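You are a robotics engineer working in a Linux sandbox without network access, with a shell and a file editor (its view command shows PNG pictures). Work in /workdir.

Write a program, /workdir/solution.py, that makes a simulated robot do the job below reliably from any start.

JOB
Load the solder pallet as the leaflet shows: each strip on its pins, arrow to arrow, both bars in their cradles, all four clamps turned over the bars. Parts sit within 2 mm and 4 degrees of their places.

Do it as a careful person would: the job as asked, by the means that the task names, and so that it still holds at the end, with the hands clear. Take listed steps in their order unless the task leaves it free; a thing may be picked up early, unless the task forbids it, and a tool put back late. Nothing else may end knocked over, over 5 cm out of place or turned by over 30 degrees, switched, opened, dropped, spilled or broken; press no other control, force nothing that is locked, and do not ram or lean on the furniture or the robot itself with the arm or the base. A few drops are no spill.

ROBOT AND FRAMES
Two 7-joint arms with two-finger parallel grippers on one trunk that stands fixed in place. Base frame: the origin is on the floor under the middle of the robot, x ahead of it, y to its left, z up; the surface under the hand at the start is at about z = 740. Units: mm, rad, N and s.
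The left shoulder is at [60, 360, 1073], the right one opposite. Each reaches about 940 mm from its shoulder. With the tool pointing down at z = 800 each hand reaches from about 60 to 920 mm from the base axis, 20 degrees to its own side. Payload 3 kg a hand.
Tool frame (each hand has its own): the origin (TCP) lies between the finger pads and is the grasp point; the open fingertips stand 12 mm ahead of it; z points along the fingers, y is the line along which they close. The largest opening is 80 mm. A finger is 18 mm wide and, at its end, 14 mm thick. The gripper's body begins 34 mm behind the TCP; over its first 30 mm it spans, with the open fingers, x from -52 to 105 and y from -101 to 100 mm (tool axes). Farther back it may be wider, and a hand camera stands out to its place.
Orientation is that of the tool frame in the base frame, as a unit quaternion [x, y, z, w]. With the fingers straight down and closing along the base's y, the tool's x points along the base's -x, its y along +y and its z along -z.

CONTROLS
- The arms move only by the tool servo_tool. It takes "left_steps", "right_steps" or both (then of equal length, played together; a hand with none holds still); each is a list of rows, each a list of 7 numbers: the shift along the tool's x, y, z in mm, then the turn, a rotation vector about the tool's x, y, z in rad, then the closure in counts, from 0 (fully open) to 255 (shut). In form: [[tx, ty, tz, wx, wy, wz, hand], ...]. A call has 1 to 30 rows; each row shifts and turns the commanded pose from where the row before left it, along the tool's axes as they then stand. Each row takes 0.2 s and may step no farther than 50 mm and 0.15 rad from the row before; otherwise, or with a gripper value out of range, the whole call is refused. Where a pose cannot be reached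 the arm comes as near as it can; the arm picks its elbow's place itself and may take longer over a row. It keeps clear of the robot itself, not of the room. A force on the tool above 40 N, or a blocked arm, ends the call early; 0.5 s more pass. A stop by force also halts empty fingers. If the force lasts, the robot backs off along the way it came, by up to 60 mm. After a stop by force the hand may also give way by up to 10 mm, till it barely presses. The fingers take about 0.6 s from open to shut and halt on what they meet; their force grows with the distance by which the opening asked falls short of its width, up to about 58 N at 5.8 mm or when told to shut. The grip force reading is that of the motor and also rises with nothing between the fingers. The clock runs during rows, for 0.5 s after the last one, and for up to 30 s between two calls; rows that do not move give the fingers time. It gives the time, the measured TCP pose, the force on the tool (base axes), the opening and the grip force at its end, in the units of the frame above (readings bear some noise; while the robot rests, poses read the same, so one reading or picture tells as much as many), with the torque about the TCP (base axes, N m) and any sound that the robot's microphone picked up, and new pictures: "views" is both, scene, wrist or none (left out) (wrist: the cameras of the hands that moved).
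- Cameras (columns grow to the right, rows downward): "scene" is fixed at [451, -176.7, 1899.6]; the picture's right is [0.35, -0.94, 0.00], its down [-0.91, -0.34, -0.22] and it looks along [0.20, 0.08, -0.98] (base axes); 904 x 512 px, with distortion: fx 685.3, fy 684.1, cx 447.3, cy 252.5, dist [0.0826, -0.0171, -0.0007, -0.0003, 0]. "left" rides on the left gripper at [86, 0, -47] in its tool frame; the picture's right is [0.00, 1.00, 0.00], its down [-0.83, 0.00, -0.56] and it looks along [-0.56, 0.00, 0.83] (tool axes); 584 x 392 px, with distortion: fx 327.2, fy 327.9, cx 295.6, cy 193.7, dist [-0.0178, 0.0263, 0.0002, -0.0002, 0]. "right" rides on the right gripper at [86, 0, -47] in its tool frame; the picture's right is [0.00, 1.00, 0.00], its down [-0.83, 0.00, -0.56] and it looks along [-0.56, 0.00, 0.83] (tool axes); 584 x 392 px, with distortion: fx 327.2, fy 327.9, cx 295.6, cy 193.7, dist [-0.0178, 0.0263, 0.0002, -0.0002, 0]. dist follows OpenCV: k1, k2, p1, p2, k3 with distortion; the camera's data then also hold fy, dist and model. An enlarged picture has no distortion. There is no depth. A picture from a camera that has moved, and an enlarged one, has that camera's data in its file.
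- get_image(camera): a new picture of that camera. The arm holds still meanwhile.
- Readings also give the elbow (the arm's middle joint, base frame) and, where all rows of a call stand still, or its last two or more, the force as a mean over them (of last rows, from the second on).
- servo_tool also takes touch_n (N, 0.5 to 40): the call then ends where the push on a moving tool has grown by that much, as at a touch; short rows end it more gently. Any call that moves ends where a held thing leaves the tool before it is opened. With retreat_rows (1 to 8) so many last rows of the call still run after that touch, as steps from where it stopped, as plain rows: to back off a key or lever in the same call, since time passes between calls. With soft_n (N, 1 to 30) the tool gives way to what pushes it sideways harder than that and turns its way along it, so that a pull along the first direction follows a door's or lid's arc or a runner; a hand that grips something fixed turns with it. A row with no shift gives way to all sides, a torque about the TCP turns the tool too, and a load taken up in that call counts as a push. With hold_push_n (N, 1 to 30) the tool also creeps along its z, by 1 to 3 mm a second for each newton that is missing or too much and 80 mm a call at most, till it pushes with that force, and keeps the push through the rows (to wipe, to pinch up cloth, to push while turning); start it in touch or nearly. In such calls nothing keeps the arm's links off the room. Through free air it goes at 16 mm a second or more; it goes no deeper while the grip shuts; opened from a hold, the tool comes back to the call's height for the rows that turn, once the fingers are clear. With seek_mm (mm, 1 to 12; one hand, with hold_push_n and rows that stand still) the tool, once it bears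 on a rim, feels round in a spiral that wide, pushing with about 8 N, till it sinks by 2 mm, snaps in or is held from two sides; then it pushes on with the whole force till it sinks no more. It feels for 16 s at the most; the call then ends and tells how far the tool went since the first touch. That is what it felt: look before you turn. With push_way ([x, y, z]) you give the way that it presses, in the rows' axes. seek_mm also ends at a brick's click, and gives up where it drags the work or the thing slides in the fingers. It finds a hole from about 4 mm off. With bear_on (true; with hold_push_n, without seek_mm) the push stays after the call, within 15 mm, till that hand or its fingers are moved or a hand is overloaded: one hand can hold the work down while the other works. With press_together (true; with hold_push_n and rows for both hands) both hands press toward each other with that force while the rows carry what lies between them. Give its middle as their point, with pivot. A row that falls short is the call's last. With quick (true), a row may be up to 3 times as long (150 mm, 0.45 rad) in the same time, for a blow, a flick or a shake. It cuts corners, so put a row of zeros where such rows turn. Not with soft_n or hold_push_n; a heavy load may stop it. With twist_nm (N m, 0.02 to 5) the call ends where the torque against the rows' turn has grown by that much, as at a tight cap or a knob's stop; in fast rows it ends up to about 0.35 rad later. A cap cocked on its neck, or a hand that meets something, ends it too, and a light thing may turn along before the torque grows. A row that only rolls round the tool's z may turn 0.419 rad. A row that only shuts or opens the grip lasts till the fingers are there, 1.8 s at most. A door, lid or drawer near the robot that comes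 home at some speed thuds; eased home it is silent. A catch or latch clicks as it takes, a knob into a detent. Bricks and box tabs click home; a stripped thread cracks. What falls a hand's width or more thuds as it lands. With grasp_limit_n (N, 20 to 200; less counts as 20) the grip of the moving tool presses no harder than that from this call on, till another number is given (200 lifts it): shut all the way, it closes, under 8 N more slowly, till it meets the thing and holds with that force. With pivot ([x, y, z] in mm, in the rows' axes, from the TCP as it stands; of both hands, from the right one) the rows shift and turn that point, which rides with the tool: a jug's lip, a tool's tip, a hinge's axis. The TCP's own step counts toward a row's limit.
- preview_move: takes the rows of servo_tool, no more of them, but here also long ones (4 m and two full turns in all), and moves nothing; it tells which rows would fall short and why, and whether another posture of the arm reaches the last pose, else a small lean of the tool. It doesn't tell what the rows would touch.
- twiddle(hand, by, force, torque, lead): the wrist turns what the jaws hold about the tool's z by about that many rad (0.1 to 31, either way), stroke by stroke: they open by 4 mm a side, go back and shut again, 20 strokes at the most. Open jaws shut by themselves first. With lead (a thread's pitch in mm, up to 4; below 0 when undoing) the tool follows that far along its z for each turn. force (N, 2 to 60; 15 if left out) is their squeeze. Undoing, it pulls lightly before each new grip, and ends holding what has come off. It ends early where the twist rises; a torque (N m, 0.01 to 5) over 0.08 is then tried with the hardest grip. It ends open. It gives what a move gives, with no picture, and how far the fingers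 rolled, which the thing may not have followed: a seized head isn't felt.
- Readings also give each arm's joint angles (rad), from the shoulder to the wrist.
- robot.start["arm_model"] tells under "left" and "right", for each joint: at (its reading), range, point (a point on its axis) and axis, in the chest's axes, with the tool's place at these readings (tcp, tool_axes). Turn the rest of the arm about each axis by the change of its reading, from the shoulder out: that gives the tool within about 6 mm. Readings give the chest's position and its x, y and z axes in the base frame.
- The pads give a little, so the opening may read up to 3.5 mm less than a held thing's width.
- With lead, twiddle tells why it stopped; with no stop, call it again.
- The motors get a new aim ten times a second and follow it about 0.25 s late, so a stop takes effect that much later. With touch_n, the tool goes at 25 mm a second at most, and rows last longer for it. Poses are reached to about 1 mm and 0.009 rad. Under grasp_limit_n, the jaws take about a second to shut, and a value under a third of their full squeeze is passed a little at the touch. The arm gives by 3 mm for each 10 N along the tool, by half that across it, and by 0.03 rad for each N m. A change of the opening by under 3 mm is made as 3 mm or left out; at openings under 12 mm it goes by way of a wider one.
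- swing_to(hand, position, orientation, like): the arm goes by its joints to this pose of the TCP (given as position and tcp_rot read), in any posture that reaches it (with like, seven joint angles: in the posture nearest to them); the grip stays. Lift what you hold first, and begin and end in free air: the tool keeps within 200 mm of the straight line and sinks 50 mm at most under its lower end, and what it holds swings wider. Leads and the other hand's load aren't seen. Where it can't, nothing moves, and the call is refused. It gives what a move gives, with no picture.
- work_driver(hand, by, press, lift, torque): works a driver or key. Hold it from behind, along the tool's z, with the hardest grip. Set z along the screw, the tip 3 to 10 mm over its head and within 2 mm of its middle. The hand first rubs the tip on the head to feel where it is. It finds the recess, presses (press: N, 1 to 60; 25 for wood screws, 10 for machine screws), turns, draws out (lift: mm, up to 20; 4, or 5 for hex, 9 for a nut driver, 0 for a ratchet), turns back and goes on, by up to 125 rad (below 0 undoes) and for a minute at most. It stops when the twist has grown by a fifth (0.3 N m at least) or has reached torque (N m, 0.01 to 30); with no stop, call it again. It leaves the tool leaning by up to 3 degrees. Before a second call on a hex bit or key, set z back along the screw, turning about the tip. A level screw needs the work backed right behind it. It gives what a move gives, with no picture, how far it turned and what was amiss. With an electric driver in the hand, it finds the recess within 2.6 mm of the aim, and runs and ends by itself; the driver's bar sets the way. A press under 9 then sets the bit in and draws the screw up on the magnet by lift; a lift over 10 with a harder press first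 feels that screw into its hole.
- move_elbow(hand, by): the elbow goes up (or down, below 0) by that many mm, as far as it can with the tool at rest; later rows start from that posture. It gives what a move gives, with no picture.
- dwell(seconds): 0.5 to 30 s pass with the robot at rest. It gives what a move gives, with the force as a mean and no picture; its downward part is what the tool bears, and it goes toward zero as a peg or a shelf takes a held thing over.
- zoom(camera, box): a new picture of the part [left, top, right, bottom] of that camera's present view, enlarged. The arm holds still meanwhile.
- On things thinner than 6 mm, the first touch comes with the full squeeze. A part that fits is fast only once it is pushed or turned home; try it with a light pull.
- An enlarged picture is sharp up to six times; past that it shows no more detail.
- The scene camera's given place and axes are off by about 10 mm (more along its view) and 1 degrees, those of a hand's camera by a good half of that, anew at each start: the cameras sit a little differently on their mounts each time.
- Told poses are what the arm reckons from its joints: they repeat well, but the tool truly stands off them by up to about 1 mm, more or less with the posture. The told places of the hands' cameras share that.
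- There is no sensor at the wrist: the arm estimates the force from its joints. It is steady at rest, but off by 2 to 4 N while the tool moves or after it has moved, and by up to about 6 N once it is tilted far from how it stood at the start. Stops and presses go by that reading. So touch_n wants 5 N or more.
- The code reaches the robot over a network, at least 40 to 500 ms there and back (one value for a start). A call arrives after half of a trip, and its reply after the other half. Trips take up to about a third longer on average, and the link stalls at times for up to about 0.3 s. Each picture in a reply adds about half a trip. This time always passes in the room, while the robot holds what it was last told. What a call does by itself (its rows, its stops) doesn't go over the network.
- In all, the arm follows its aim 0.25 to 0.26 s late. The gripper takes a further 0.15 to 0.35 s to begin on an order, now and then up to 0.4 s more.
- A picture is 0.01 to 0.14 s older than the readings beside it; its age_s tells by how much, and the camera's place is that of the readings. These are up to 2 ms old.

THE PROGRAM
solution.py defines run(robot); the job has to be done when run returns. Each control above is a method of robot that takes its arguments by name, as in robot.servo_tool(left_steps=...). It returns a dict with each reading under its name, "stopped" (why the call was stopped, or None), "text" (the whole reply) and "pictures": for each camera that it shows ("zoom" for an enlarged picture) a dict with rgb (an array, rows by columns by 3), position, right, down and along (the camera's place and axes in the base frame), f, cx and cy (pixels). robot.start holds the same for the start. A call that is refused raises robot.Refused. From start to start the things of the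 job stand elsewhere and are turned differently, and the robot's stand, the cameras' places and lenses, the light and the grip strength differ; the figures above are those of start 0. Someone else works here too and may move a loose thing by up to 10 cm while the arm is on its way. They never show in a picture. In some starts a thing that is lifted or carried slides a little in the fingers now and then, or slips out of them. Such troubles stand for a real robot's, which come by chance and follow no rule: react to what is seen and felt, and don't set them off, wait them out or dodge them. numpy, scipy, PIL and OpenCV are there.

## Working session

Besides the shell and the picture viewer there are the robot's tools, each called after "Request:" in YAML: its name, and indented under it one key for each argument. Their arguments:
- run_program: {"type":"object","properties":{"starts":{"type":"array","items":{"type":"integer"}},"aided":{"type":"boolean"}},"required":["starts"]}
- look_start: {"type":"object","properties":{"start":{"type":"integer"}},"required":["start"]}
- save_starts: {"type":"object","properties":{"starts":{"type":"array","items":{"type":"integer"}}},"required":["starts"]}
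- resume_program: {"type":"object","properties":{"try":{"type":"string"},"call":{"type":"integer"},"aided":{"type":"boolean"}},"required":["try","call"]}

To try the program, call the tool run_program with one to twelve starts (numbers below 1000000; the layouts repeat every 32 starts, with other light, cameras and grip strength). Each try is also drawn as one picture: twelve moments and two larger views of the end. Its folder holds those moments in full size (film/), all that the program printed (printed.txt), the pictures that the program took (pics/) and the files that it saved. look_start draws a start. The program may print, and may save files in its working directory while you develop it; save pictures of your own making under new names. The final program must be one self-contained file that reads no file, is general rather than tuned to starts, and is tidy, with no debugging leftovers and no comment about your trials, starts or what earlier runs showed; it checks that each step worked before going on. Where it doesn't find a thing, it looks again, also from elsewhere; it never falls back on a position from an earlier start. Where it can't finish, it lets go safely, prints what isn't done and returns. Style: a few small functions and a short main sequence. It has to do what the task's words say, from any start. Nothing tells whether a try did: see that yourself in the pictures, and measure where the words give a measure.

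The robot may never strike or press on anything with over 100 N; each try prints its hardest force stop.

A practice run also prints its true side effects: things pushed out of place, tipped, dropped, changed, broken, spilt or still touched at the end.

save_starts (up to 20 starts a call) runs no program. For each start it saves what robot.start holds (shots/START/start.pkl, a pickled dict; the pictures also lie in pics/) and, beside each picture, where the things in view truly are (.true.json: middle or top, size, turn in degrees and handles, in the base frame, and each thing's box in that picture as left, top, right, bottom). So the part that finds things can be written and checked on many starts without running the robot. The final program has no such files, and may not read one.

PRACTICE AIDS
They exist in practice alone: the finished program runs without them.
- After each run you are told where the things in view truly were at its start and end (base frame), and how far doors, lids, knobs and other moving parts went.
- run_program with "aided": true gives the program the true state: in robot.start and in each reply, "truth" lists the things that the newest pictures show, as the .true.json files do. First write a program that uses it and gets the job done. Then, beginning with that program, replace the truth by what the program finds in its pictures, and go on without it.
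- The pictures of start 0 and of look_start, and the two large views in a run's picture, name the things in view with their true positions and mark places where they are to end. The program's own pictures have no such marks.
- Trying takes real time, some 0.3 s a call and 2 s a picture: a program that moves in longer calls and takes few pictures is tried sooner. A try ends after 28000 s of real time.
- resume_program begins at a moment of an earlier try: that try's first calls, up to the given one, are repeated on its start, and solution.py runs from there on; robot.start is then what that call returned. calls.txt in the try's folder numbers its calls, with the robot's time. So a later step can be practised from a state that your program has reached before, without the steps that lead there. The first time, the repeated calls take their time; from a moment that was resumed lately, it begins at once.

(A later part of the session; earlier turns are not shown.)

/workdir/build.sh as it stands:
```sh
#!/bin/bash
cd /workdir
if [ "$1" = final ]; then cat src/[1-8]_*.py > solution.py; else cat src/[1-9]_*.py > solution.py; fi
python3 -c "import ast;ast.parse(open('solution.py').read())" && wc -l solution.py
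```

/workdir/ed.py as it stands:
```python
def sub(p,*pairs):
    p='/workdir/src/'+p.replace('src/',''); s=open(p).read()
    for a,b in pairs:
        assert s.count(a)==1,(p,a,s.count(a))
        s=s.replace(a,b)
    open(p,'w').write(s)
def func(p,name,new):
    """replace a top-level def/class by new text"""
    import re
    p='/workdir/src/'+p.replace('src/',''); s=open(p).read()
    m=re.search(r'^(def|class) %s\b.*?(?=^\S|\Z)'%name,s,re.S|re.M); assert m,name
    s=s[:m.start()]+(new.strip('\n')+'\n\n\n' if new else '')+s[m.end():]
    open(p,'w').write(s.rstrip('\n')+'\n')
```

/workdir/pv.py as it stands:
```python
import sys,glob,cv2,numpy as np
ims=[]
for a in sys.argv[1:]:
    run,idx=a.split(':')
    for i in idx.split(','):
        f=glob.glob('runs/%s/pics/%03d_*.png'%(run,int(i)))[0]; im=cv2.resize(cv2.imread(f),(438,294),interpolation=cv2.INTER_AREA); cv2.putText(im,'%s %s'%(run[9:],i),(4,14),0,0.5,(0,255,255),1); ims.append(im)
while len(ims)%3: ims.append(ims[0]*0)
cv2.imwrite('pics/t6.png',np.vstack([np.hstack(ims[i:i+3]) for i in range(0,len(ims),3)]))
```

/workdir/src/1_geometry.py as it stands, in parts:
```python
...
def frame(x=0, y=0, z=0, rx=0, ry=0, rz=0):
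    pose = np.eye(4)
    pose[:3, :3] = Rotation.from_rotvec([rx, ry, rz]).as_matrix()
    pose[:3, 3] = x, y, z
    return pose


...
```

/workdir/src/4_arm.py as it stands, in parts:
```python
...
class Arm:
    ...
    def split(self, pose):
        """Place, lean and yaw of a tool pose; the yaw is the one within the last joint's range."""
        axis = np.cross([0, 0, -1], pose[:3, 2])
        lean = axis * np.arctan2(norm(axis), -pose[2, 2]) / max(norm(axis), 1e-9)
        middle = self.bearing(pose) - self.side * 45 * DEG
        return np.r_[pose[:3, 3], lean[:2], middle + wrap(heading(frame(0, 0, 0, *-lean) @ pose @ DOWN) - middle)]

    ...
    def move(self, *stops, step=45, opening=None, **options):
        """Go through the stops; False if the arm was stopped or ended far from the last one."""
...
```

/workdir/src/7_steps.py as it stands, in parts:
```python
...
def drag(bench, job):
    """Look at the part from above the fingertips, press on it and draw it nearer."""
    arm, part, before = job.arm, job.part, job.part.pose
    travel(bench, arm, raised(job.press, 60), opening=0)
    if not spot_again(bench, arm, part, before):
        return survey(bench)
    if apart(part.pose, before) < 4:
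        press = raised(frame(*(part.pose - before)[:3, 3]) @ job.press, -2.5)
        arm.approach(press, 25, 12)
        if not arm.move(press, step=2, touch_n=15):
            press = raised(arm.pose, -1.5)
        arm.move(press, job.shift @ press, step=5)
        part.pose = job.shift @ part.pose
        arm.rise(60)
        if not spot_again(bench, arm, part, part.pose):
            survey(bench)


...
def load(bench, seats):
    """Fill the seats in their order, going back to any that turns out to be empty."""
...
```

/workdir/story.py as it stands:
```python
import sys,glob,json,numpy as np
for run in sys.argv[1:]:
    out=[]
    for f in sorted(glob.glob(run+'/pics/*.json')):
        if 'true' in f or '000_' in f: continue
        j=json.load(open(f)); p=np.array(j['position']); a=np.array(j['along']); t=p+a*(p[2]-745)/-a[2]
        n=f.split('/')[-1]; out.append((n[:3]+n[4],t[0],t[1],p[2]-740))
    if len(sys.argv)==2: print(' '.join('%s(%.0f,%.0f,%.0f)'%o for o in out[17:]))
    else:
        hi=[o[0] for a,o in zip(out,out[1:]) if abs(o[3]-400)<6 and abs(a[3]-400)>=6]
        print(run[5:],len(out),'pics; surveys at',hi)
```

```bash
cd /workdir; python3 - <<'E'
from ed import *
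sub('src/7_steps.py',("        arm.move(press, job.shift @ press, step=5)\n        part.pose = job.shift @ part.pose\n",
"        arm.move(press, job.shift @ press, step=4, touch_n=20)\n        part.pose = frame(*(arm.pose - press)[:2, 3]) @ part.pose\n"))
E
for s in 224 257 290 455; do python3 story.py runs/046_start$s | tr ' ' '\n' | grep -B6 -m4 ',-[3-6][0-9][0-9],\(399\|40[01]\))' | grep -v ',\(190\|189\|191\|399\|40[01]\))' | tr '\n' ' '; echo; done
```

```text
230r(774,-154,133) 236l(675,238,158) 242l(600,46,115) 247r(713,-122,379) 
081r(686,-113,74) 085r(718,-113,122) 087r(620,-350,125) 090r(663,-173,380) -- 128r(719,-171,122) 131r(498,-331,124) 137r(590,-231,97) 140r(663,-173,380) -- 215l(610,-170,123) 221r(869,-514,140) 228r(634,-229,113) 233r(664,-172,380) 
141r(567,-112,74) 144r(600,-112,122) 147r(706,30,125) 149r(664,-171,381) 
110l(832,88,140) 118l(661,120,111) 126r(687,118,123) 129r(714,-173,379) 
```

```bash
cd /workdir; python3 pv.py 046_start224:236,242,247 046_start257:87,137,140,228,233 046_start290:147 046_start455:118,126,129
```

```text
(no output)
```

View /workdir/pics/t6.png

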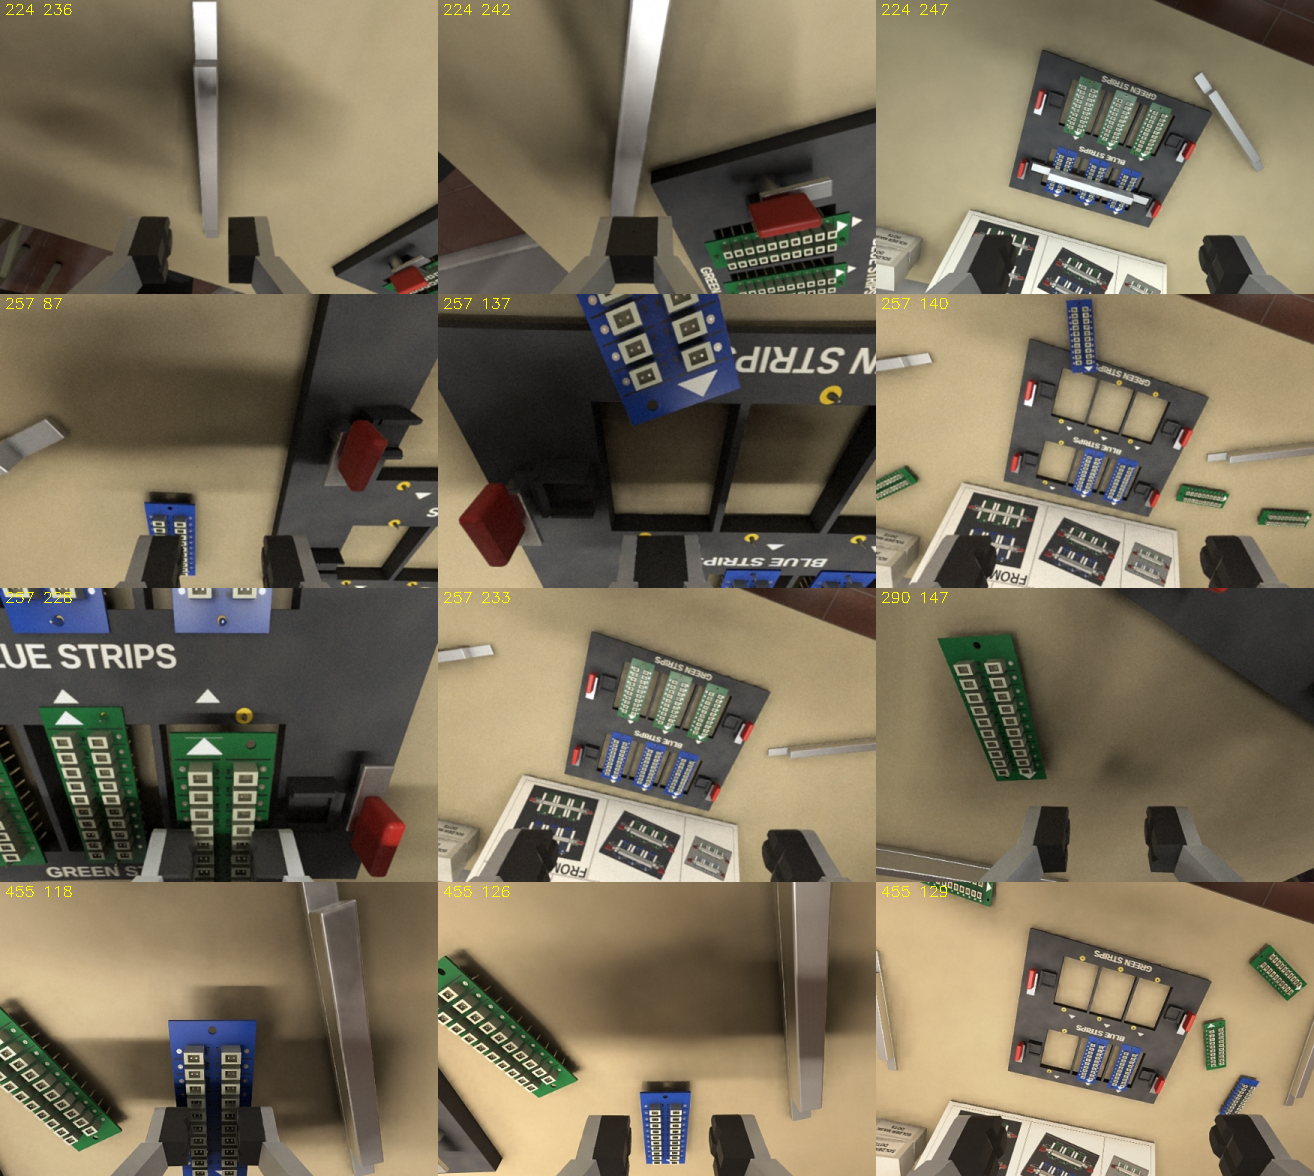

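```bash
cd /workdir; ./build.sh final; diff final_v45.py solution.py; cp solution.py final_v48.py
```

```text
1449 solution.py
1311,1312c1311,1312
<         arm.move(press, job.shift @ press, step=5)
<         part.pose = job.shift @ part.pose
---
>         arm.move(press, job.shift @ press, step=4, touch_n=20)
>         part.pose = frame(*(arm.pose - press)[:2, 3]) @ part.pose
```

Request:
run_program:
  starts: [518,520,522,523,524,525,527]

```text
start 518: the program ran to its end; ended at 612 s after 287 calls; force stops 0; side effects: none; picture: runs/048_start518/film.png
truly, at the start (base frame, mm): green socket strip middle [792.0, 70.0, 748.0], turned -61.0 degrees; green socket strip middle [742.0, -393.0, 748.0], turned 67.0 degrees; green socket strip middle [904.0, 105.0, 748.0], turned 7.0 degrees; blue socket strip middle [828.0, 223.0, 748.0], turned -111.0 degrees; blue socket strip middle [608.0, -391.0, 748.0], turned -34.0 degrees; hold-down bar middle [646.0, 195.0, 749.0], turned 35.0 degrees; hold-down bar middle [818.0, -484.0, 749.0], turned 174.0 degrees; front left turn clamp middle [708.0, -51.0, 774.0], turned to 0.0 degrees (shut 0.0, open 90.0); front right turn clamp middle [708.0, -289.0, 774.0], turned to 0.0 degrees (shut 0.0, open 90.0); black solder pallet middle [765.0, -170.0, 752.0], turned -90.0 degrees; back left turn clamp middle [828.0, -51.0, 774.0], turned to 0.0 degrees (shut 0.0, open 90.0); back right turn clamp middle [828.0, -289.0, 774.0], turned to 0.0 degrees (shut 0.0, open 90.0)
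truly, at the end (base frame, mm): green socket strip middle [704.0, -169.0, 751.0], turned -90.0 degrees; green socket strip middle [704.0, -111.0, 751.0], turned -90.0 degrees; green socket strip middle [704.0, -227.0, 751.0], turned -90.0 degrees; blue socket strip middle [824.0, -169.0, 751.0], turned -90.0 degrees; blue socket strip middle [824.0, -227.0, 751.0], turned -90.0 degrees; blue socket strip middle [824.0, -111.0, 751.0], turned -90.0 degrees; hold-down bar middle [704.0, -169.0, 769.0], turned 90.0 degrees; hold-down bar middle [823.0, -169.0, 769.0], turned -90.0 degrees; front right turn clamp middle [703.0, -285.0, 774.0], turned to 90.0 degrees (shut 0.0, open 90.0)
truly, parts that move: front left turn clamp turns from 0 (shut) to 90 (open) degrees: 0 at the start, 0 to 90 on the way, 90 at the end; front right turn clamp turns from 0 (shut) to 90 (open) degrees: 0 at the start, 0 to 90 on the way, 90 at the end; back left turn clamp turns from 0 (shut) to 90 (open) degrees: 0 at the start, 0 to 90 on the way, 90 at the end; back right turn clamp turns from 0 (shut) to 90 (open) degrees: 0 at the start, 0 to 90 on the way, 90 at the end
The pallet is loaded and clamped.

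start 520: the program ran to its end; ended at 717 s after 306 calls; force stops 0; side effects: none; picture: runs/048_start520/film.png
truly, at the start (base frame, mm): green socket strip middle [759.0, 236.0, 748.0], turned 140.0 degrees; green socket strip middle [875.0, -458.0, 748.0], turned 83.0 degrees; green socket strip middle [825.0, 124.0, 748.0], turned 86.0 degrees; blue socket strip middle [829.0, -390.0, 748.0], turned -81.0 degrees; blue socket strip middle [841.0, 41.0, 748.0], turned -96.0 degrees; blue socket strip middle [612.0, -432.0, 748.0], turned 100.0 degrees; hold-down bar middle [630.0, 168.0, 749.0], turned 91.0 degrees; front right turn clamp middle [658.0, -289.0, 774.0], turned to 0.0 degrees (shut 0.0, open 90.0); front left turn clamp middle [658.0, -51.0, 774.0], turned to 0.0 degrees (shut 0.0, open 90.0); black solder pallet middle [715.0, -170.0, 752.0], turned -90.0 degrees; back right turn clamp middle [778.0, -289.0, 774.0], turned to 0.0 degrees (shut 0.0, open 90.0); back left turn clamp middle [778.0, -51.0, 774.0], turned to 0.0 degrees (shut 0.0, open 90.0)
truly, at the end (base frame, mm): green socket strip middle [655.0, -112.0, 751.0], turned -90.0 degrees; green socket strip middle [655.0, -170.0, 751.0], turned -90.0 degrees; green socket strip middle [655.0, -228.0, 751.0], turned -90.0 degrees; blue socket strip middle [775.0, -113.0, 751.0], turned -90.0 degrees; blue socket strip middle [775.0, -229.0, 751.0], turned -90.0 degrees; blue socket strip middle [775.0, -170.0, 751.0], turned -90.0 degrees; hold-down bar middle [775.0, -171.0, 769.0], turned 90.0 degrees; hold-down bar middle [655.0, -171.0, 769.0], turned 90.0 degrees; front right turn clamp middle [654.0, -287.0, 774.0], turned to 90.0 degrees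 (shut 0.0, open 90.0)
truly, parts that move: front right turn clamp turns from 0 (shut) to 90 (open) degrees: 0 at the start, 0 to 90 on the way, 90 at the end; front left turn clamp turns from 0 (shut) to 90 (open) degrees: 0 at the start, 0 to 90 on the way, 90 at the end; back right turn clamp turns from 0 (shut) to 90 (open) degrees: 0 at the start, 0 to 90 on the way, 90 at the end; back left turn clamp turns from 0 (shut) to 90 (open) degrees: 0 at the start, 0 to 90 on the way, 90 at the end
The pallet is loaded and clamped.

start 522: the program ran to its end; ended at 632 s after 270 calls; force stops 0; side effects: none; picture: runs/048_start522/film.png
truly, at the start (base frame, mm): green socket strip middle [542.0, -72.0, 748.0], turned -24.0 degrees; green socket strip middle [651.0, -651.0, 748.0], turned 46.0 degrees; green socket strip middle [695.0, 49.0, 748.0], turned -39.0 degrees; blue socket strip middle [590.0, -412.0, 748.0], turned -131.0 degrees; blue socket strip middle [548.0, 65.0, 748.0], turned -94.0 degrees; blue socket strip middle [773.0, -356.0, 748.0], turned 106.0 degrees; hold-down bar middle [771.0, 137.0, 749.0], turned 175.0 degrees; hold-down bar middle [794.0, -511.0, 749.0], turned -10.0 degrees; front right turn clamp middle [658.0, -289.0, 774.0], turned to 0.0 degrees (shut 0.0, open 90.0); back right turn clamp middle [778.0, -289.0, 774.0], turned to 0.0 degrees (shut 0.0, open 90.0); black solder pallet middle [715.0, -170.0, 752.0], turned -90.0 degrees; front left turn clamp middle [658.0, -51.0, 774.0], turned to 0.0 degrees (shut 0.0, open 90.0); back left turn clamp middle [778.0, -51.0, 774.0], turned to 0.0 degrees (shut 0.0, open 90.0)
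truly, at the end (base frame, mm): green socket strip middle [654.0, -112.0, 751.0], turned -90.0 degrees; green socket strip middle [653.0, -227.0, 751.0], turned -90.0 degrees; green socket strip middle [653.0, -170.0, 751.0], turned -90.0 degrees; blue socket strip middle [773.0, -171.0, 751.0], turned -90.0 degrees; blue socket strip middle [773.0, -229.0, 751.0], turned -90.0 degrees; blue socket strip middle [774.0, -112.0, 751.0], turned -90.0 degrees; hold-down bar middle [653.0, -170.0, 769.0], turned 90.0 degrees; hold-down bar middle [773.0, -171.0, 769.0], turned -90.0 degrees; front right turn clamp middle [652.0, -286.0, 774.0], turned to 90.0 degrees (shut 0.0, open 90.0)
truly, parts that move: front right turn clamp turns from 0 (shut) to 90 (open) degrees: 0 at the start, 0 to 90 on the way, 90 at the end; back right turn clamp turns from 0 (shut) to 90 (open) degrees: 0 at the start, 0 to 90 on the way, 90 at the end; front left turn clamp turns from 0 (shut) to 90 (open) degrees: 0 at the start, 0 to 90 on the way, 90 at the end; back left turn clamp turns from 0 (shut) to 90 (open) degrees: 0 at the start, 0 to 90 on the way, 90 at the end
The pallet is loaded and clamped.

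start 523: the program ran to its end; ended at 757 s after 337 calls; force stops 0; side effects: none; picture: runs/048_start523/film.png
truly, at the start (base frame, mm): green socket strip middle [806.0, 105.0, 748.0], turned -83.0 degrees; green socket strip middle [859.0, -398.0, 748.0], turned -176.0 degrees; green socket strip middle [650.0, 98.0, 748.0], turned -106.0 degrees; blue socket strip middle [728.0, -350.0, 748.0], turned -133.0 degrees; blue socket strip middle [602.0, 184.0, 748.0], turned 110.0 degrees; blue socket strip middle [844.0, -523.0, 748.0], turned -35.0 degrees; hold-down bar middle [705.0, 300.0, 749.0], turned -156.0 degrees; hold-down bar middle [682.0, -452.0, 749.0], turned -4.0 degrees; front right turn clamp middle [658.0, -239.0, 774.0], turned to 0.0 degrees (shut 0.0, open 90.0); back right turn clamp middle [778.0, -239.0, 774.0], turned to 0.0 degrees (shut 0.0, open 90.0); black solder pallet middle [715.0, -120.0, 752.0], turned -90.0 degrees; front left turn clamp middle [658.0, -1.0, 774.0], turned to 0.0 degrees (shut 0.0, open 90.0); back left turn clamp middle [778.0, -1.0, 774.0], turned to 0.0 degrees (shut 0.0, open 90.0); leaflet middle [1014.0, -130.0, 873.0], turned -86.0 degrees
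truly, at the end (base frame, mm): green socket strip middle [654.0, -119.0, 751.0], turned -91.0 degrees; green socket strip middle [653.0, -177.0, 751.0], turned -90.0 degrees; green socket strip middle [654.0, -61.0, 751.0], turned -90.0 degrees; blue socket strip middle [774.0, -62.0, 751.0], turned -90.0 degrees; blue socket strip middle [774.0, -120.0, 751.0], turned -90.0 degrees; blue socket strip middle [774.0, -178.0, 751.0], turned -91.0 degrees; hold-down bar middle [654.0, -119.0, 769.0], turned -90.0 degrees; hold-down bar middle [774.0, -120.0, 769.0], turned -90.0 degrees; front right turn clamp middle [653.0, -235.0, 774.0], turned to 90.0 degrees (shut 0.0, open 90.0)
truly, parts that move: front right turn clamp turns from 0 (shut) to 90 (open) degrees: 0 at the start, 0 to 90 on the way, 90 at the end; back right turn clamp turns from 0 (shut) to 90 (open) degrees: 0 at the start, 0 to 90 on the way, 90 at the end; front left turn clamp turns from 0 (shut) to 90 (open) degrees: 0 at the start, 0 to 90 on the way, 90 at the end; back left turn clamp turns from 0 (shut) to 90 (open) degrees: 0 at the start, 0 to 90 on the way, 90 at the end
The pallet is loaded and clamped.

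start 524: the program ran to its end; ended at 626 s after 285 calls; force stops 0; side effects: none; picture: runs/048_start524/film.png
truly, at the start (base frame, mm): green socket strip middle [538.0, -97.0, 748.0], turned -161.0 degrees; green socket strip middle [801.0, -587.0, 748.0], turned 31.0 degrees; green socket strip middle [703.0, -45.0, 748.0], turned 93.0 degrees; blue socket strip middle [530.0, -326.0, 748.0], turned -77.0 degrees; blue socket strip middle [827.0, 20.0, 748.0], turned 37.0 degrees; blue socket strip middle [609.0, -545.0, 748.0], turned 61.0 degrees; hold-down bar middle [698.0, 204.0, 749.0], turned 69.0 degrees; hold-down bar middle [721.0, -415.0, 749.0], turned -11.0 degrees; front right turn clamp middle [658.0, -339.0, 774.0], turned to 0.0 degrees (shut 0.0, open 90.0); front left turn clamp middle [658.0, -101.0, 774.0], turned to 0.0 degrees (shut 0.0, open 90.0); black solder pallet middle [715.0, -220.0, 752.0], turned -90.0 degrees; back right turn clamp middle [778.0, -339.0, 774.0], turned to 0.0 degrees (shut 0.0, open 90.0); back left turn clamp middle [778.0, -101.0, 774.0], turned to 0.0 degrees (shut 0.0, open 90.0)
truly, at the end (base frame, mm): green socket strip middle [655.0, -160.0, 751.0], turned -90.0 degrees; green socket strip middle [654.0, -276.0, 751.0], turned -90.0 degrees; green socket strip middle [655.0, -218.0, 751.0], turned -90.0 degrees; blue socket strip middle [776.0, -161.0, 751.0], turned -91.0 degrees; blue socket strip middle [775.0, -277.0, 751.0], turned -91.0 degrees; blue socket strip middle [775.0, -219.0, 751.0], turned -91.0 degrees; hold-down bar middle [655.0, -218.0, 769.0], turned 89.0 degrees; hold-down bar middle [775.0, -219.0, 769.0], turned -90.0 degrees; front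 right turn clamp middle [654.0, -334.0, 774.0], turned to 90.0 degrees (shut 0.0, open 90.0)
truly, parts that move: front right turn clamp turns from 0 (shut) to 90 (open) degrees: 0 at the start, 0 to 90 on the way, 90 at the end; front left turn clamp turns from 0 (shut) to 90 (open) degrees: 0 at the start, 0 to 90 on the way, 90 at the end; back right turn clamp turns from 0 (shut) to 90 (open) degrees: 0 at the start, 0 to 90 on the way, 90 at the end; back left turn clamp turns from 0 (shut) to 90 (open) degrees: 0 at the start, 0 to 90 on the way, 90 at the end
The pallet is loaded and clamped.

start 525: the program ran to its end; ended at 569 s after 247 calls; force stops 0; side effects: none; picture: runs/048_start525/film.png
truly, at the start (base frame, mm): green socket strip middle [646.0, 84.0, 748.0], turned 164.0 degrees; green socket strip middle [669.0, -358.0, 748.0], turned -146.0 degrees; green socket strip middle [725.0, 215.0, 748.0], turned -80.0 degrees; blue socket strip middle [507.0, -530.0, 748.0], turned -98.0 degrees; blue socket strip middle [530.0, 83.0, 748.0], turned -46.0 degrees; blue socket strip middle [768.0, -350.0, 748.0], turned 16.0 degrees; hold-down bar middle [627.0, 256.0, 749.0], turned 101.0 degrees; hold-down bar middle [724.0, -458.0, 749.0], turned -10.0 degrees; front left turn clamp middle [608.0, -1.0, 774.0], turned to 0.0 degrees (shut 0.0, open 90.0); front right turn clamp middle [608.0, -239.0, 774.0], turned to 0.0 degrees (shut 0.0, open 90.0); black solder pallet middle [665.0, -120.0, 752.0], turned -90.0 degrees; back left turn clamp middle [728.0, -1.0, 774.0], turned to 0.0 degrees (shut 0.0, open 90.0); back right turn clamp middle [728.0, -239.0, 774.0], turned to 0.0 degrees (shut 0.0, open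 90.0); leaflet middle [938.0, -108.0, 873.0], turned -89.0 degrees
truly, at the end (base frame, mm): green socket strip middle [604.0, -63.0, 751.0], turned -90.0 degrees; green socket strip middle [604.0, -121.0, 751.0], turned -90.0 degrees; green socket strip middle [604.0, -179.0, 751.0], turned -90.0 degrees; blue socket strip middle [724.0, -178.0, 751.0], turned -90.0 degrees; blue socket strip middle [724.0, -62.0, 751.0], turned -90.0 degrees; blue socket strip middle [724.0, -120.0, 751.0], turned -89.0 degrees; hold-down bar middle [604.0, -120.0, 769.0], turned 90.0 degrees; hold-down bar middle [724.0, -120.0, 769.0], turned -90.0 degrees; front right turn clamp middle [604.0, -237.0, 774.0], turned to 90.0 degrees (shut 0.0, open 90.0)
truly, parts that move: front left turn clamp turns from 0 (shut) to 90 (open) degrees: 0 at the start, 0 to 90 on the way, 90 at the end; front right turn clamp turns from 0 (shut) to 90 (open) degrees: 0 at the start, 0 to 90 on the way, 90 at the end; back left turn clamp turns from 0 (shut) to 90 (open) degrees: 0 at the start, 0 to 90 on the way, 90 at the end; back right turn clamp turns from 0 (shut) to 90 (open) degrees: 0 at the start, 0 to 90 on the way, 90 at the end
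The pallet is loaded and clamped.

start 527: the program ran to its end; ended at 676 s after 313 calls; force stops 0; side effects: none; picture: runs/048_start527/film.png
truly, at the start (base frame, mm): green socket strip middle [706.0, 112.0, 748.0], turned 101.0 degrees; green socket strip middle [824.0, -280.0, 748.0], turned -128.0 degrees; green socket strip middle [665.0, 223.0, 748.0], turned -178.0 degrees; blue socket strip middle [544.0, -151.0, 748.0], turned -177.0 degrees; blue socket strip middle [844.0, 147.0, 748.0], turned 28.0 degrees; blue socket strip middle [753.0, -453.0, 748.0], turned 175.0 degrees; hold-down bar middle [610.0, 399.0, 749.0], turned 91.0 degrees; hold-down bar middle [620.0, -391.0, 749.0], turned 52.0 degrees; front right turn clamp middle [658.0, -189.0, 774.0], turned to 0.0 degrees (shut 0.0, open 90.0); black solder pallet middle [715.0, -70.0, 752.0], turned -90.0 degrees; back right turn clamp middle [778.0, -189.0, 774.0], turned to 0.0 degrees (shut 0.0, open 90.0); front left turn clamp middle [658.0, 49.0, 774.0], turned to 0.0 degrees (shut 0.0, open 90.0); back left turn clamp middle [778.0, 49.0, 774.0], turned to 0.0 degrees (shut 0.0, open 90.0)
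truly, at the end (base frame, mm): green socket strip middle [654.0, -12.0, 751.0], turned -91.0 degrees; green socket strip middle [653.0, -70.0, 751.0], turned -91.0 degrees; green socket strip middle [652.0, -128.0, 751.0], turned -91.0 degrees; blue socket strip middle [774.0, -14.0, 751.0], turned -91.0 degrees; blue socket strip middle [772.0, -130.0, 751.0], turned -91.0 degrees; blue socket strip middle [773.0, -72.0, 751.0], turned -91.0 degrees; hold-down bar middle [653.0, -70.0, 769.0], turned 89.0 degrees; hold-down bar middle [773.0, -72.0, 769.0], turned 89.0 degrees
truly, parts that move: front right turn clamp turns from 0 (shut) to 90 (open) degrees: 0 at the start, 0 to 90 on the way, 90 at the end; back right turn clamp turns from 0 (shut) to 90 (open) degrees: 0 at the start, 0 to 90 on the way, 90 at the end; front left turn clamp turns from 0 (shut) to 90 (open) degrees: 0 at the start, 0 to 90 on the way, 90 at the end; back left turn clamp turns from 0 (shut) to 90 (open) degrees: 0 at the start, 0 to 90 on the way, 90 at the end
The pallet is loaded and clamped.
```

Request:
run_program:
  starts: [528,529,531,532,533,534,536]

```text
start 528: the program ran to its end; ended at 771 s after 310 calls; force stops 0; side effects: none; picture: runs/049_start528/film.png
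truly, at the start (base frame, mm): green socket strip middle [514.0, 32.0, 748.0], turned 104.0 degrees; green socket strip middle [688.0, -398.0, 748.0], turned -128.0 degrees; green socket strip middle [717.0, 184.0, 748.0], turned -162.0 degrees; blue socket strip middle [421.0, -146.0, 748.0], turned -5.0 degrees; blue socket strip middle [732.0, 41.0, 748.0], turned 45.0 degrees; blue socket strip middle [573.0, -460.0, 748.0], turned 85.0 degrees; hold-down bar middle [607.0, 108.0, 749.0], turned -88.0 degrees; hold-down bar middle [691.0, -598.0, 749.0], turned 2.0 degrees; front left turn clamp middle [558.0, -51.0, 774.0], turned to 0.0 degrees (shut 0.0, open 90.0); front right turn clamp middle [558.0, -289.0, 774.0], turned to 0.0 degrees (shut 0.0, open 90.0); black solder pallet middle [615.0, -170.0, 752.0], turned -90.0 degrees; back left turn clamp middle [678.0, -51.0, 774.0], turned to 0.0 degrees (shut 0.0, open 90.0); back right turn clamp middle [678.0, -289.0, 774.0], turned to 0.0 degrees (shut 0.0, open 90.0)
truly, at the end (base frame, mm): green socket strip middle [554.0, -112.0, 751.0], turned -90.0 degrees; green socket strip middle [554.0, -170.0, 751.0], turned -90.0 degrees; green socket strip middle [554.0, -228.0, 751.0], turned -90.0 degrees; blue socket strip middle [674.0, -170.0, 751.0], turned -90.0 degrees; blue socket strip middle [674.0, -112.0, 751.0], turned -90.0 degrees; blue socket strip middle [674.0, -228.0, 751.0], turned -90.0 degrees; hold-down bar middle [673.0, -171.0, 769.0], turned -90.0 degrees; hold-down bar middle [554.0, -170.0, 769.0], turned 90.0 degrees; front right turn clamp middle [553.0, -286.0, 774.0], turned to 90.0 degrees (shut 0.0, open 90.0); back right turn clamp middle [673.0, -287.0, 774.0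], turned to 90.0 degrees (shut 0.0, open 90.0)
truly, parts that move: front left turn clamp turns from 0 (shut) to 90 (open) degrees: 0 at the start, 0 to 90 on the way, 90 at the end; front right turn clamp turns from 0 (shut) to 90 (open) degrees: 0 at the start, 0 to 90 on the way, 90 at the end; back left turn clamp turns from 0 (shut) to 90 (open) degrees: 0 at the start, 0 to 90 on the way, 90 at the end; back right turn clamp turns from 0 (shut) to 90 (open) degrees: 0 at the start, 0 to 90 on the way, 90 at the end
The pallet is loaded and clamped.

start 529: the program ran to its end; ended at 586 s after 277 calls; force stops 0; side effects: none; picture: runs/049_start529/film.png
truly, at the start (base frame, mm): green socket strip middle [556.0, 65.0, 748.0], turned 40.0 degrees; green socket strip middle [749.0, -500.0, 748.0], turned 112.0 degrees; green socket strip middle [806.0, 29.0, 748.0], turned 64.0 degrees; blue socket strip middle [928.0, -506.0, 748.0], turned -35.0 degrees; blue socket strip middle [703.0, 216.0, 748.0], turned -33.0 degrees; blue socket strip middle [736.0, -390.0, 748.0], turned -59.0 degrees; hold-down bar middle [875.0, 144.0, 749.0], turned 164.0 degrees; hold-down bar middle [668.0, -611.0, 749.0], turned -12.0 degrees; front right turn clamp middle [658.0, -289.0, 774.0], turned to 0.0 degrees (shut 0.0, open 90.0); black solder pallet middle [715.0, -170.0, 752.0], turned -90.0 degrees; back right turn clamp middle [778.0, -289.0, 774.0], turned to 0.0 degrees (shut 0.0, open 90.0); front left turn clamp middle [658.0, -51.0, 774.0], turned to 0.0 degrees (shut 0.0, open 90.0); back left turn clamp middle [778.0, -51.0, 774.0], turned to 0.0 degrees (shut 0.0, open 90.0)
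truly, at the end (base frame, mm): green socket strip middle [654.0, -113.0, 751.0], turned -90.0 degrees; green socket strip middle [655.0, -171.0, 751.0], turned -90.0 degrees; green socket strip middle [654.0, -229.0, 751.0], turned -90.0 degrees; blue socket strip middle [774.0, -229.0, 751.0], turned -90.0 degrees; blue socket strip middle [774.0, -171.0, 751.0], turned -90.0 degrees; blue socket strip middle [774.0, -113.0, 751.0], turned -90.0 degrees; hold-down bar middle [654.0, -171.0, 769.0], turned 90.0 degrees; hold-down bar middle [775.0, -171.0, 769.0], turned -90.0 degrees; front right turn clamp middle [654.0, -287.0, 774.0], turned to 90.0 degrees (shut 0.0, open 90.0)
truly, parts that move: front right turn clamp turns from 0 (shut) to 90 (open) degrees: 0 at the start, 0 to 90 on the way, 90 at the end; back right turn clamp turns from 0 (shut) to 90 (open) degrees: 0 at the start, 0 to 90 on the way, 90 at the end; front left turn clamp turns from 0 (shut) to 90 (open) degrees: 0 at the start, 0 to 90 on the way, 90 at the end; back left turn clamp turns from 0 (shut) to 90 (open) degrees: 0 at the start, 0 to 90 on the way, 90 at the end
The pallet is loaded and clamped.

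start 531: the program ran to its end; ended at 644 s after 258 calls; force stops 0; side effects: none; picture: runs/049_start531/film.png
truly, at the start (base frame, mm): green socket strip middle [502.0, -217.0, 748.0], turned -172.0 degrees; green socket strip middle [638.0, -532.0, 748.0], turned 166.0 degrees; green socket strip middle [637.0, -31.0, 748.0], turned 97.0 degrees; blue socket strip middle [571.0, -508.0, 748.0], turned 176.0 degrees; blue socket strip middle [488.0, -80.0, 748.0], turned -2.0 degrees; blue socket strip middle [492.0, -344.0, 748.0], turned -11.0 degrees; hold-down bar middle [606.0, 182.0, 749.0], turned -162.0 degrees; hold-down bar middle [835.0, -580.0, 749.0], turned -168.0 degrees; front right turn clamp middle [608.0, -389.0, 774.0], turned to 0.0 degrees (shut 0.0, open 90.0); back right turn clamp middle [728.0, -389.0, 774.0], turned to 0.0 degrees (shut 0.0, open 90.0); black solder pallet middle [665.0, -270.0, 752.0], turned -90.0 degrees; front left turn clamp middle [608.0, -151.0, 774.0], turned to 0.0 degrees (shut 0.0, open 90.0); back left turn clamp middle [728.0, -151.0, 774.0], turned to 0.0 degrees (shut 0.0, open 90.0)
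truly, at the end (base frame, mm): green socket strip middle [604.0, -213.0, 751.0], turned -90.0 degrees; green socket strip middle [605.0, -329.0, 751.0], turned -90.0 degrees; green socket strip middle [605.0, -271.0, 751.0], turned -90.0 degrees; blue socket strip middle [725.0, -270.0, 751.0], turned -90.0 degrees; blue socket strip middle [724.0, -213.0, 751.0], turned -90.0 degrees; blue socket strip middle [725.0, -329.0, 751.0], turned -90.0 degrees; hold-down bar middle [605.0, -271.0, 769.0], turned -90.0 degrees; hold-down bar middle [725.0, -271.0, 769.0], turned -90.0 degrees; front right turn clamp middle [605.0, -387.0, 774.0], turned to 90.0 degrees (shut 0.0, open 90.0); sealed lead carton middle [742.0, 666.0, 1000.0], turned -87.0 degrees; back right turn clamp middle [725.0, -387.0, 774.0], turned to 90.0 degrees (shut 0.0, open 90.0); black solder pallet middle [665.0, -271.0, 752.0], turned -90.0 degrees
truly, parts that move: front right turn clamp turns from 0 (shut) to 90 (open) degrees: 0 at the start, 0 to 90 on the way, 90 at the end; back right turn clamp turns from 0 (shut) to 90 (open) degrees: 0 at the start, 0 to 90 on the way, 90 at the end; front left turn clamp turns from 0 (shut) to 90 (open) degrees: 0 at the start, 0 to 89.9 on the way, 89.9 at the end; back left turn clamp turns from 0 (shut) to 90 (open) degrees: 0 at the start, 0 to 90 on the way, 90 at the end
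The pallet is loaded and clamped.

start 532: the program ran to its end; ended at 626 s after 252 calls; force stops 0; side effects: none; picture: runs/049_start532/film.png
truly, at the start (base frame, mm): green socket strip middle [752.0, 296.0, 748.0], turned -19.0 degrees; green socket strip middle [804.0, -422.0, 748.0], turned -165.0 degrees; green socket strip middle [583.0, 100.0, 748.0], turned -109.0 degrees; blue socket strip middle [738.0, -391.0, 748.0], turned 179.0 degrees; blue socket strip middle [740.0, 67.0, 748.0], turned -99.0 degrees; blue socket strip middle [500.0, -212.0, 748.0], turned 3.0 degrees; hold-down bar middle [831.0, 17.0, 749.0], turned -84.0 degrees; hold-down bar middle [614.0, -501.0, 749.0], turned -39.0 degrees; front right turn clamp middle [608.0, -239.0, 774.0], turned to 0.0 degrees (shut 0.0, open 90.0); black solder pallet middle [665.0, -120.0, 752.0], turned -90.0 degrees; back right turn clamp middle [728.0, -239.0, 774.0], turned to 0.0 degrees (shut 0.0, open 90.0); front left turn clamp middle [608.0, -1.0, 774.0], turned to 0.0 degrees (shut 0.0, open 90.0); back left turn clamp middle [728.0, -1.0, 774.0], turned to 0.0 degrees (shut 0.0, open 90.0); leaflet middle [970.0, -90.0, 873.0], turned -91.0 degrees
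truly, at the end (base frame, mm): green socket strip middle [604.0, -179.0, 751.0], turned -90.0 degrees; green socket strip middle [604.0, -121.0, 751.0], turned -90.0 degrees; green socket strip middle [604.0, -63.0, 751.0], turned -90.0 degrees; blue socket strip middle [724.0, -179.0, 751.0], turned -90.0 degrees; blue socket strip middle [724.0, -63.0, 751.0], turned -90.0 degrees; blue socket strip middle [724.0, -120.0, 751.0], turned -90.0 degrees; hold-down bar middle [604.0, -120.0, 769.0], turned -90.0 degrees; hold-down bar middle [724.0, -121.0, 769.0], turned -90.0 degrees; front right turn clamp middle [605.0, -237.0, 774.0], turned to 90.0 degrees (shut 0.0, open 90.0)
truly, parts that move: front right turn clamp turns from 0 (shut) to 90 (open) degrees: 0 at the start, 0 to 90 on the way, 90 at the end; back right turn clamp turns from 0 (shut) to 90 (open) degrees: 0 at the start, 0 to 90 on the way, 90 at the end; front left turn clamp turns from 0 (shut) to 90 (open) degrees: 0 at the start, 0 to 90 on the way, 90 at the end; back left turn clamp turns from 0 (shut) to 90 (open) degrees: 0 at the start, 0 to 90 on the way, 90 at the end
The pallet is loaded and clamped.

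start 533: the program ran to its end; ended at 694 s after 305 calls; force stops 0; side effects: none; picture: runs/049_start533/film.png
truly, at the start (base frame, mm): green socket strip middle [508.0, 204.0, 748.0], turned -47.0 degrees; green socket strip middle [690.0, -305.0, 748.0], turned -45.0 degrees; green socket strip middle [803.0, 305.0, 748.0], turned 171.0 degrees; blue socket strip middle [521.0, -263.0, 748.0], turned 82.0 degrees; blue socket strip middle [656.0, 171.0, 748.0], turned 91.0 degrees; blue socket strip middle [510.0, -365.0, 748.0], turned 110.0 degrees; hold-down bar middle [564.0, 314.0, 749.0], turned 11.0 degrees; hold-down bar middle [629.0, -465.0, 749.0], turned -117.0 degrees; front left turn clamp middle [608.0, 49.0, 774.0], turned to 0.0 degrees (shut 0.0, open 90.0); front right turn clamp middle [608.0, -189.0, 774.0], turned to 0.0 degrees (shut 0.0, open 90.0); black solder pallet middle [665.0, -70.0, 752.0], turned -90.0 degrees; back left turn clamp middle [728.0, 49.0, 774.0], turned to 0.0 degrees (shut 0.0, open 90.0); back right turn clamp middle [728.0, -189.0, 774.0], turned to 0.0 degrees (shut 0.0, open 90.0)
truly, at the end (base frame, mm): green socket strip middle [604.0, -13.0, 751.0], turned -90.0 degrees; green socket strip middle [605.0, -71.0, 751.0], turned -90.0 degrees; green socket strip middle [605.0, -129.0, 751.0], turned -90.0 degrees; blue socket strip middle [725.0, -70.0, 751.0], turned -90.0 degrees; blue socket strip middle [724.0, -12.0, 751.0], turned -90.0 degrees; blue socket strip middle [726.0, -128.0, 751.0], turned -90.0 degrees; hold-down bar middle [605.0, -71.0, 769.0], turned 90.0 degrees; hold-down bar middle [725.0, -70.0, 769.0], turned -90.0 degrees; front right turn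 clamp middle [606.0, -187.0, 774.0], turned to 90.0 degrees (shut 0.0, open 90.0)
truly, parts that move: front left turn clamp turns from 0 (shut) to 90 (open) degrees: 0 at the start, 0 to 90 on the way, 90 at the end; front right turn clamp turns from 0 (shut) to 90 (open) degrees: 0 at the start, 0 to 90 on the way, 90 at the end; back left turn clamp turns from 0 (shut) to 90 (open) degrees: 0 at the start, 0 to 90 on the way, 90 at the end; back right turn clamp turns from 0 (shut) to 90 (open) degrees: 0 at the start, 0 to 90 on the way, 90 at the end
The pallet is loaded and clamped.

start 534: the program ran to its end; ended at 694 s after 265 calls; force stops 0; side effects: none; picture: runs/049_start534/film.png
truly, at the start (base frame, mm): green socket strip middle [479.0, 40.0, 748.0], turned -178.0 degrees; green socket strip middle [815.0, -349.0, 748.0], turned -125.0 degrees; green socket strip middle [680.0, 321.0, 748.0], turned 54.0 degrees; blue socket strip middle [645.0, -535.0, 748.0], turned 72.0 degrees; blue socket strip middle [634.0, 182.0, 748.0], turned -172.0 degrees; blue socket strip middle [607.0, -339.0, 748.0], turned -62.0 degrees; hold-down bar middle [531.0, 151.0, 749.0], turned -90.0 degrees; hold-down bar middle [649.0, -460.0, 749.0], turned -3.0 degrees; front right turn clamp middle [608.0, -239.0, 774.0], turned to 0.0 degrees (shut 0.0, open 90.0); front left turn clamp middle [608.0, -1.0, 774.0], turned to 0.0 degrees (shut 0.0, open 90.0); black solder pallet middle [665.0, -120.0, 752.0], turned -90.0 degrees; back right turn clamp middle [728.0, -239.0, 774.0], turned to 0.0 degrees (shut 0.0, open 90.0); back left turn clamp middle [728.0, -1.0, 774.0], turned to 0.0 degrees (shut 0.0, open 90.0); leaflet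 middle [980.0, -147.0, 873.0], turned -89.0 degrees
truly, at the end (base frame, mm): green socket strip middle [602.0, -63.0, 751.0], turned -90.0 degrees; green socket strip middle [603.0, -120.0, 751.0], turned -90.0 degrees; green socket strip middle [602.0, -179.0, 751.0], turned -90.0 degrees; blue socket strip middle [722.0, -178.0, 751.0], turned -90.0 degrees; blue socket strip middle [722.0, -62.0, 751.0], turned -90.0 degrees; blue socket strip middle [722.0, -120.0, 751.0], turned -90.0 degrees; hold-down bar middle [722.0, -121.0, 769.0], turned -90.0 degrees; hold-down bar middle [603.0, -121.0, 769.0], turned -90.0 degrees; front right turn clamp middle [602.0, -237.0, 774.0], turned to 90.0 degrees (shut 0.0, open 90.0)
truly, parts that move: front right turn clamp turns from 0 (shut) to 90 (open) degrees: 0 at the start, 0 to 90 on the way, 90 at the end; front left turn clamp turns from 0 (shut) to 90 (open) degrees: 0 at the start, 0 to 90 on the way, 90 at the end; back right turn clamp turns from 0 (shut) to 90 (open) degrees: 0 at the start, 0 to 90 on the way, 90 at the end; back left turn clamp turns from 0 (shut) to 90 (open) degrees: 0 at the start, 0 to 90 on the way, 90 at the end
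The pallet is loaded and clamped.

start 536: the program ran to its end; ended at 683 s after 305 calls; force stops 0; side effects: none; picture: runs/049_start536/film.png
truly, at the start (base frame, mm): green socket strip middle [657.0, 125.0, 748.0], turned 4.0 degrees; green socket strip middle [759.0, -433.0, 748.0], turned -40.0 degrees; green socket strip middle [574.0, 59.0, 748.0], turned 92.0 degrees; blue socket strip middle [684.0, -308.0, 748.0], turned 77.0 degrees; blue socket strip middle [789.0, 95.0, 748.0], turned -64.0 degrees; blue socket strip middle [868.0, -469.0, 748.0], turned -7.0 degrees; hold-down bar middle [725.0, 286.0, 749.0], turned 126.0 degrees; hold-down bar middle [602.0, -419.0, 749.0], turned 31.0 degrees; front right turn clamp middle [658.0, -239.0, 774.0], turned to 0.0 degrees (shut 0.0, open 90.0); front left turn clamp middle [658.0, -1.0, 774.0], turned to 0.0 degrees (shut 0.0, open 90.0); black solder pallet middle [715.0, -120.0, 752.0], turned -90.0 degrees; back right turn clamp middle [778.0, -239.0, 774.0], turned to 0.0 degrees (shut 0.0, open 90.0); back left turn clamp middle [778.0, -1.0, 774.0], turned to 0.0 degrees (shut 0.0, open 90.0)
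truly, at the end (base frame, mm): green socket strip middle [654.0, -120.0, 751.0], turned -90.0 degrees; green socket strip middle [654.0, -178.0, 751.0], turned -90.0 degrees; green socket strip middle [654.0, -63.0, 751.0], turned -90.0 degrees; blue socket strip middle [774.0, -62.0, 751.0], turned -90.0 degrees; blue socket strip middle [774.0, -121.0, 751.0], turned -90.0 degrees; blue socket strip middle [775.0, -178.0, 751.0], turned -90.0 degrees; hold-down bar middle [655.0, -120.0, 769.0], turned 90.0 degrees; hold-down bar middle [774.0, -121.0, 769.0], turned 90.0 degrees; front right turn clamp middle [654.0, -237.0, 774.0], turned to 90.0 degrees (shut 0.0, open 90.0)
truly, parts that move: front right turn clamp turns from 0 (shut) to 90 (open) degrees: 0 at the start, 0 to 90 on the way, 90 at the end; front left turn clamp turns from 0 (shut) to 90 (open) degrees: 0 at the start, 0 to 90 on the way, 90 at the end; back right turn clamp turns from 0 (shut) to 90 (open) degrees: 0 at the start, 0 to 90 on the way, 90 at the end; back left turn clamp turns from 0 (shut) to 90 (open) degrees: 0 at the start, 0 to 90 on the way, 90 at the end
The pallet is loaded and clamped.
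```

```bash
cd /workdir; cat > events.py <<'E'
# for every re-survey in a run: the last close picture before it and the overview that follows
import sys,glob,json,numpy as np,cv2
ims=[]
for run in sys.argv[1:]:
    P=[]
    for f in sorted(glob.glob(run+'/pics/*.json')):
        if 'true' in f or '/000_' in f: continue
        P.append((f[:-5]+'.png',json.load(open(f))['position'][2]-740))
    hi=[k for k in range(1,len(P)) if abs(P[k][1]-400)<6 and abs(P[k-1][1]-400)>=6][1:]
    print(run[9:],len(hi),end='; ')
    for k in hi:
        j=max(i for i in range(k) if abs(P[i][1]-380)<6)
        for i in (j-1,j):
            im=cv2.resize(cv2.imread(P[i][0]),(292,196),interpolation=cv2.INTER_AREA); cv2.putText(im,'%s %s'%(run[14:],P[i][0].split('/')[-1][:3]),(4,14),0,0.5,(0,255,255),1); ims.append(im)
while len(ims)%4: ims.append(ims[0]*0)
cv2.imwrite('pics/t6.png',np.vstack([np.hstack(ims[i:i+4]) for i in range(0,len(ims),4)]))
E
python3 events.py runs/048_* runs/049_*
```

```text
start518 0; start520 1; start522 1; start523 2; start524 1; start525 0; start527 1; start528 2; start529 0; start531 1; start532 0; start533 2; start534 1; start536 1; 
```

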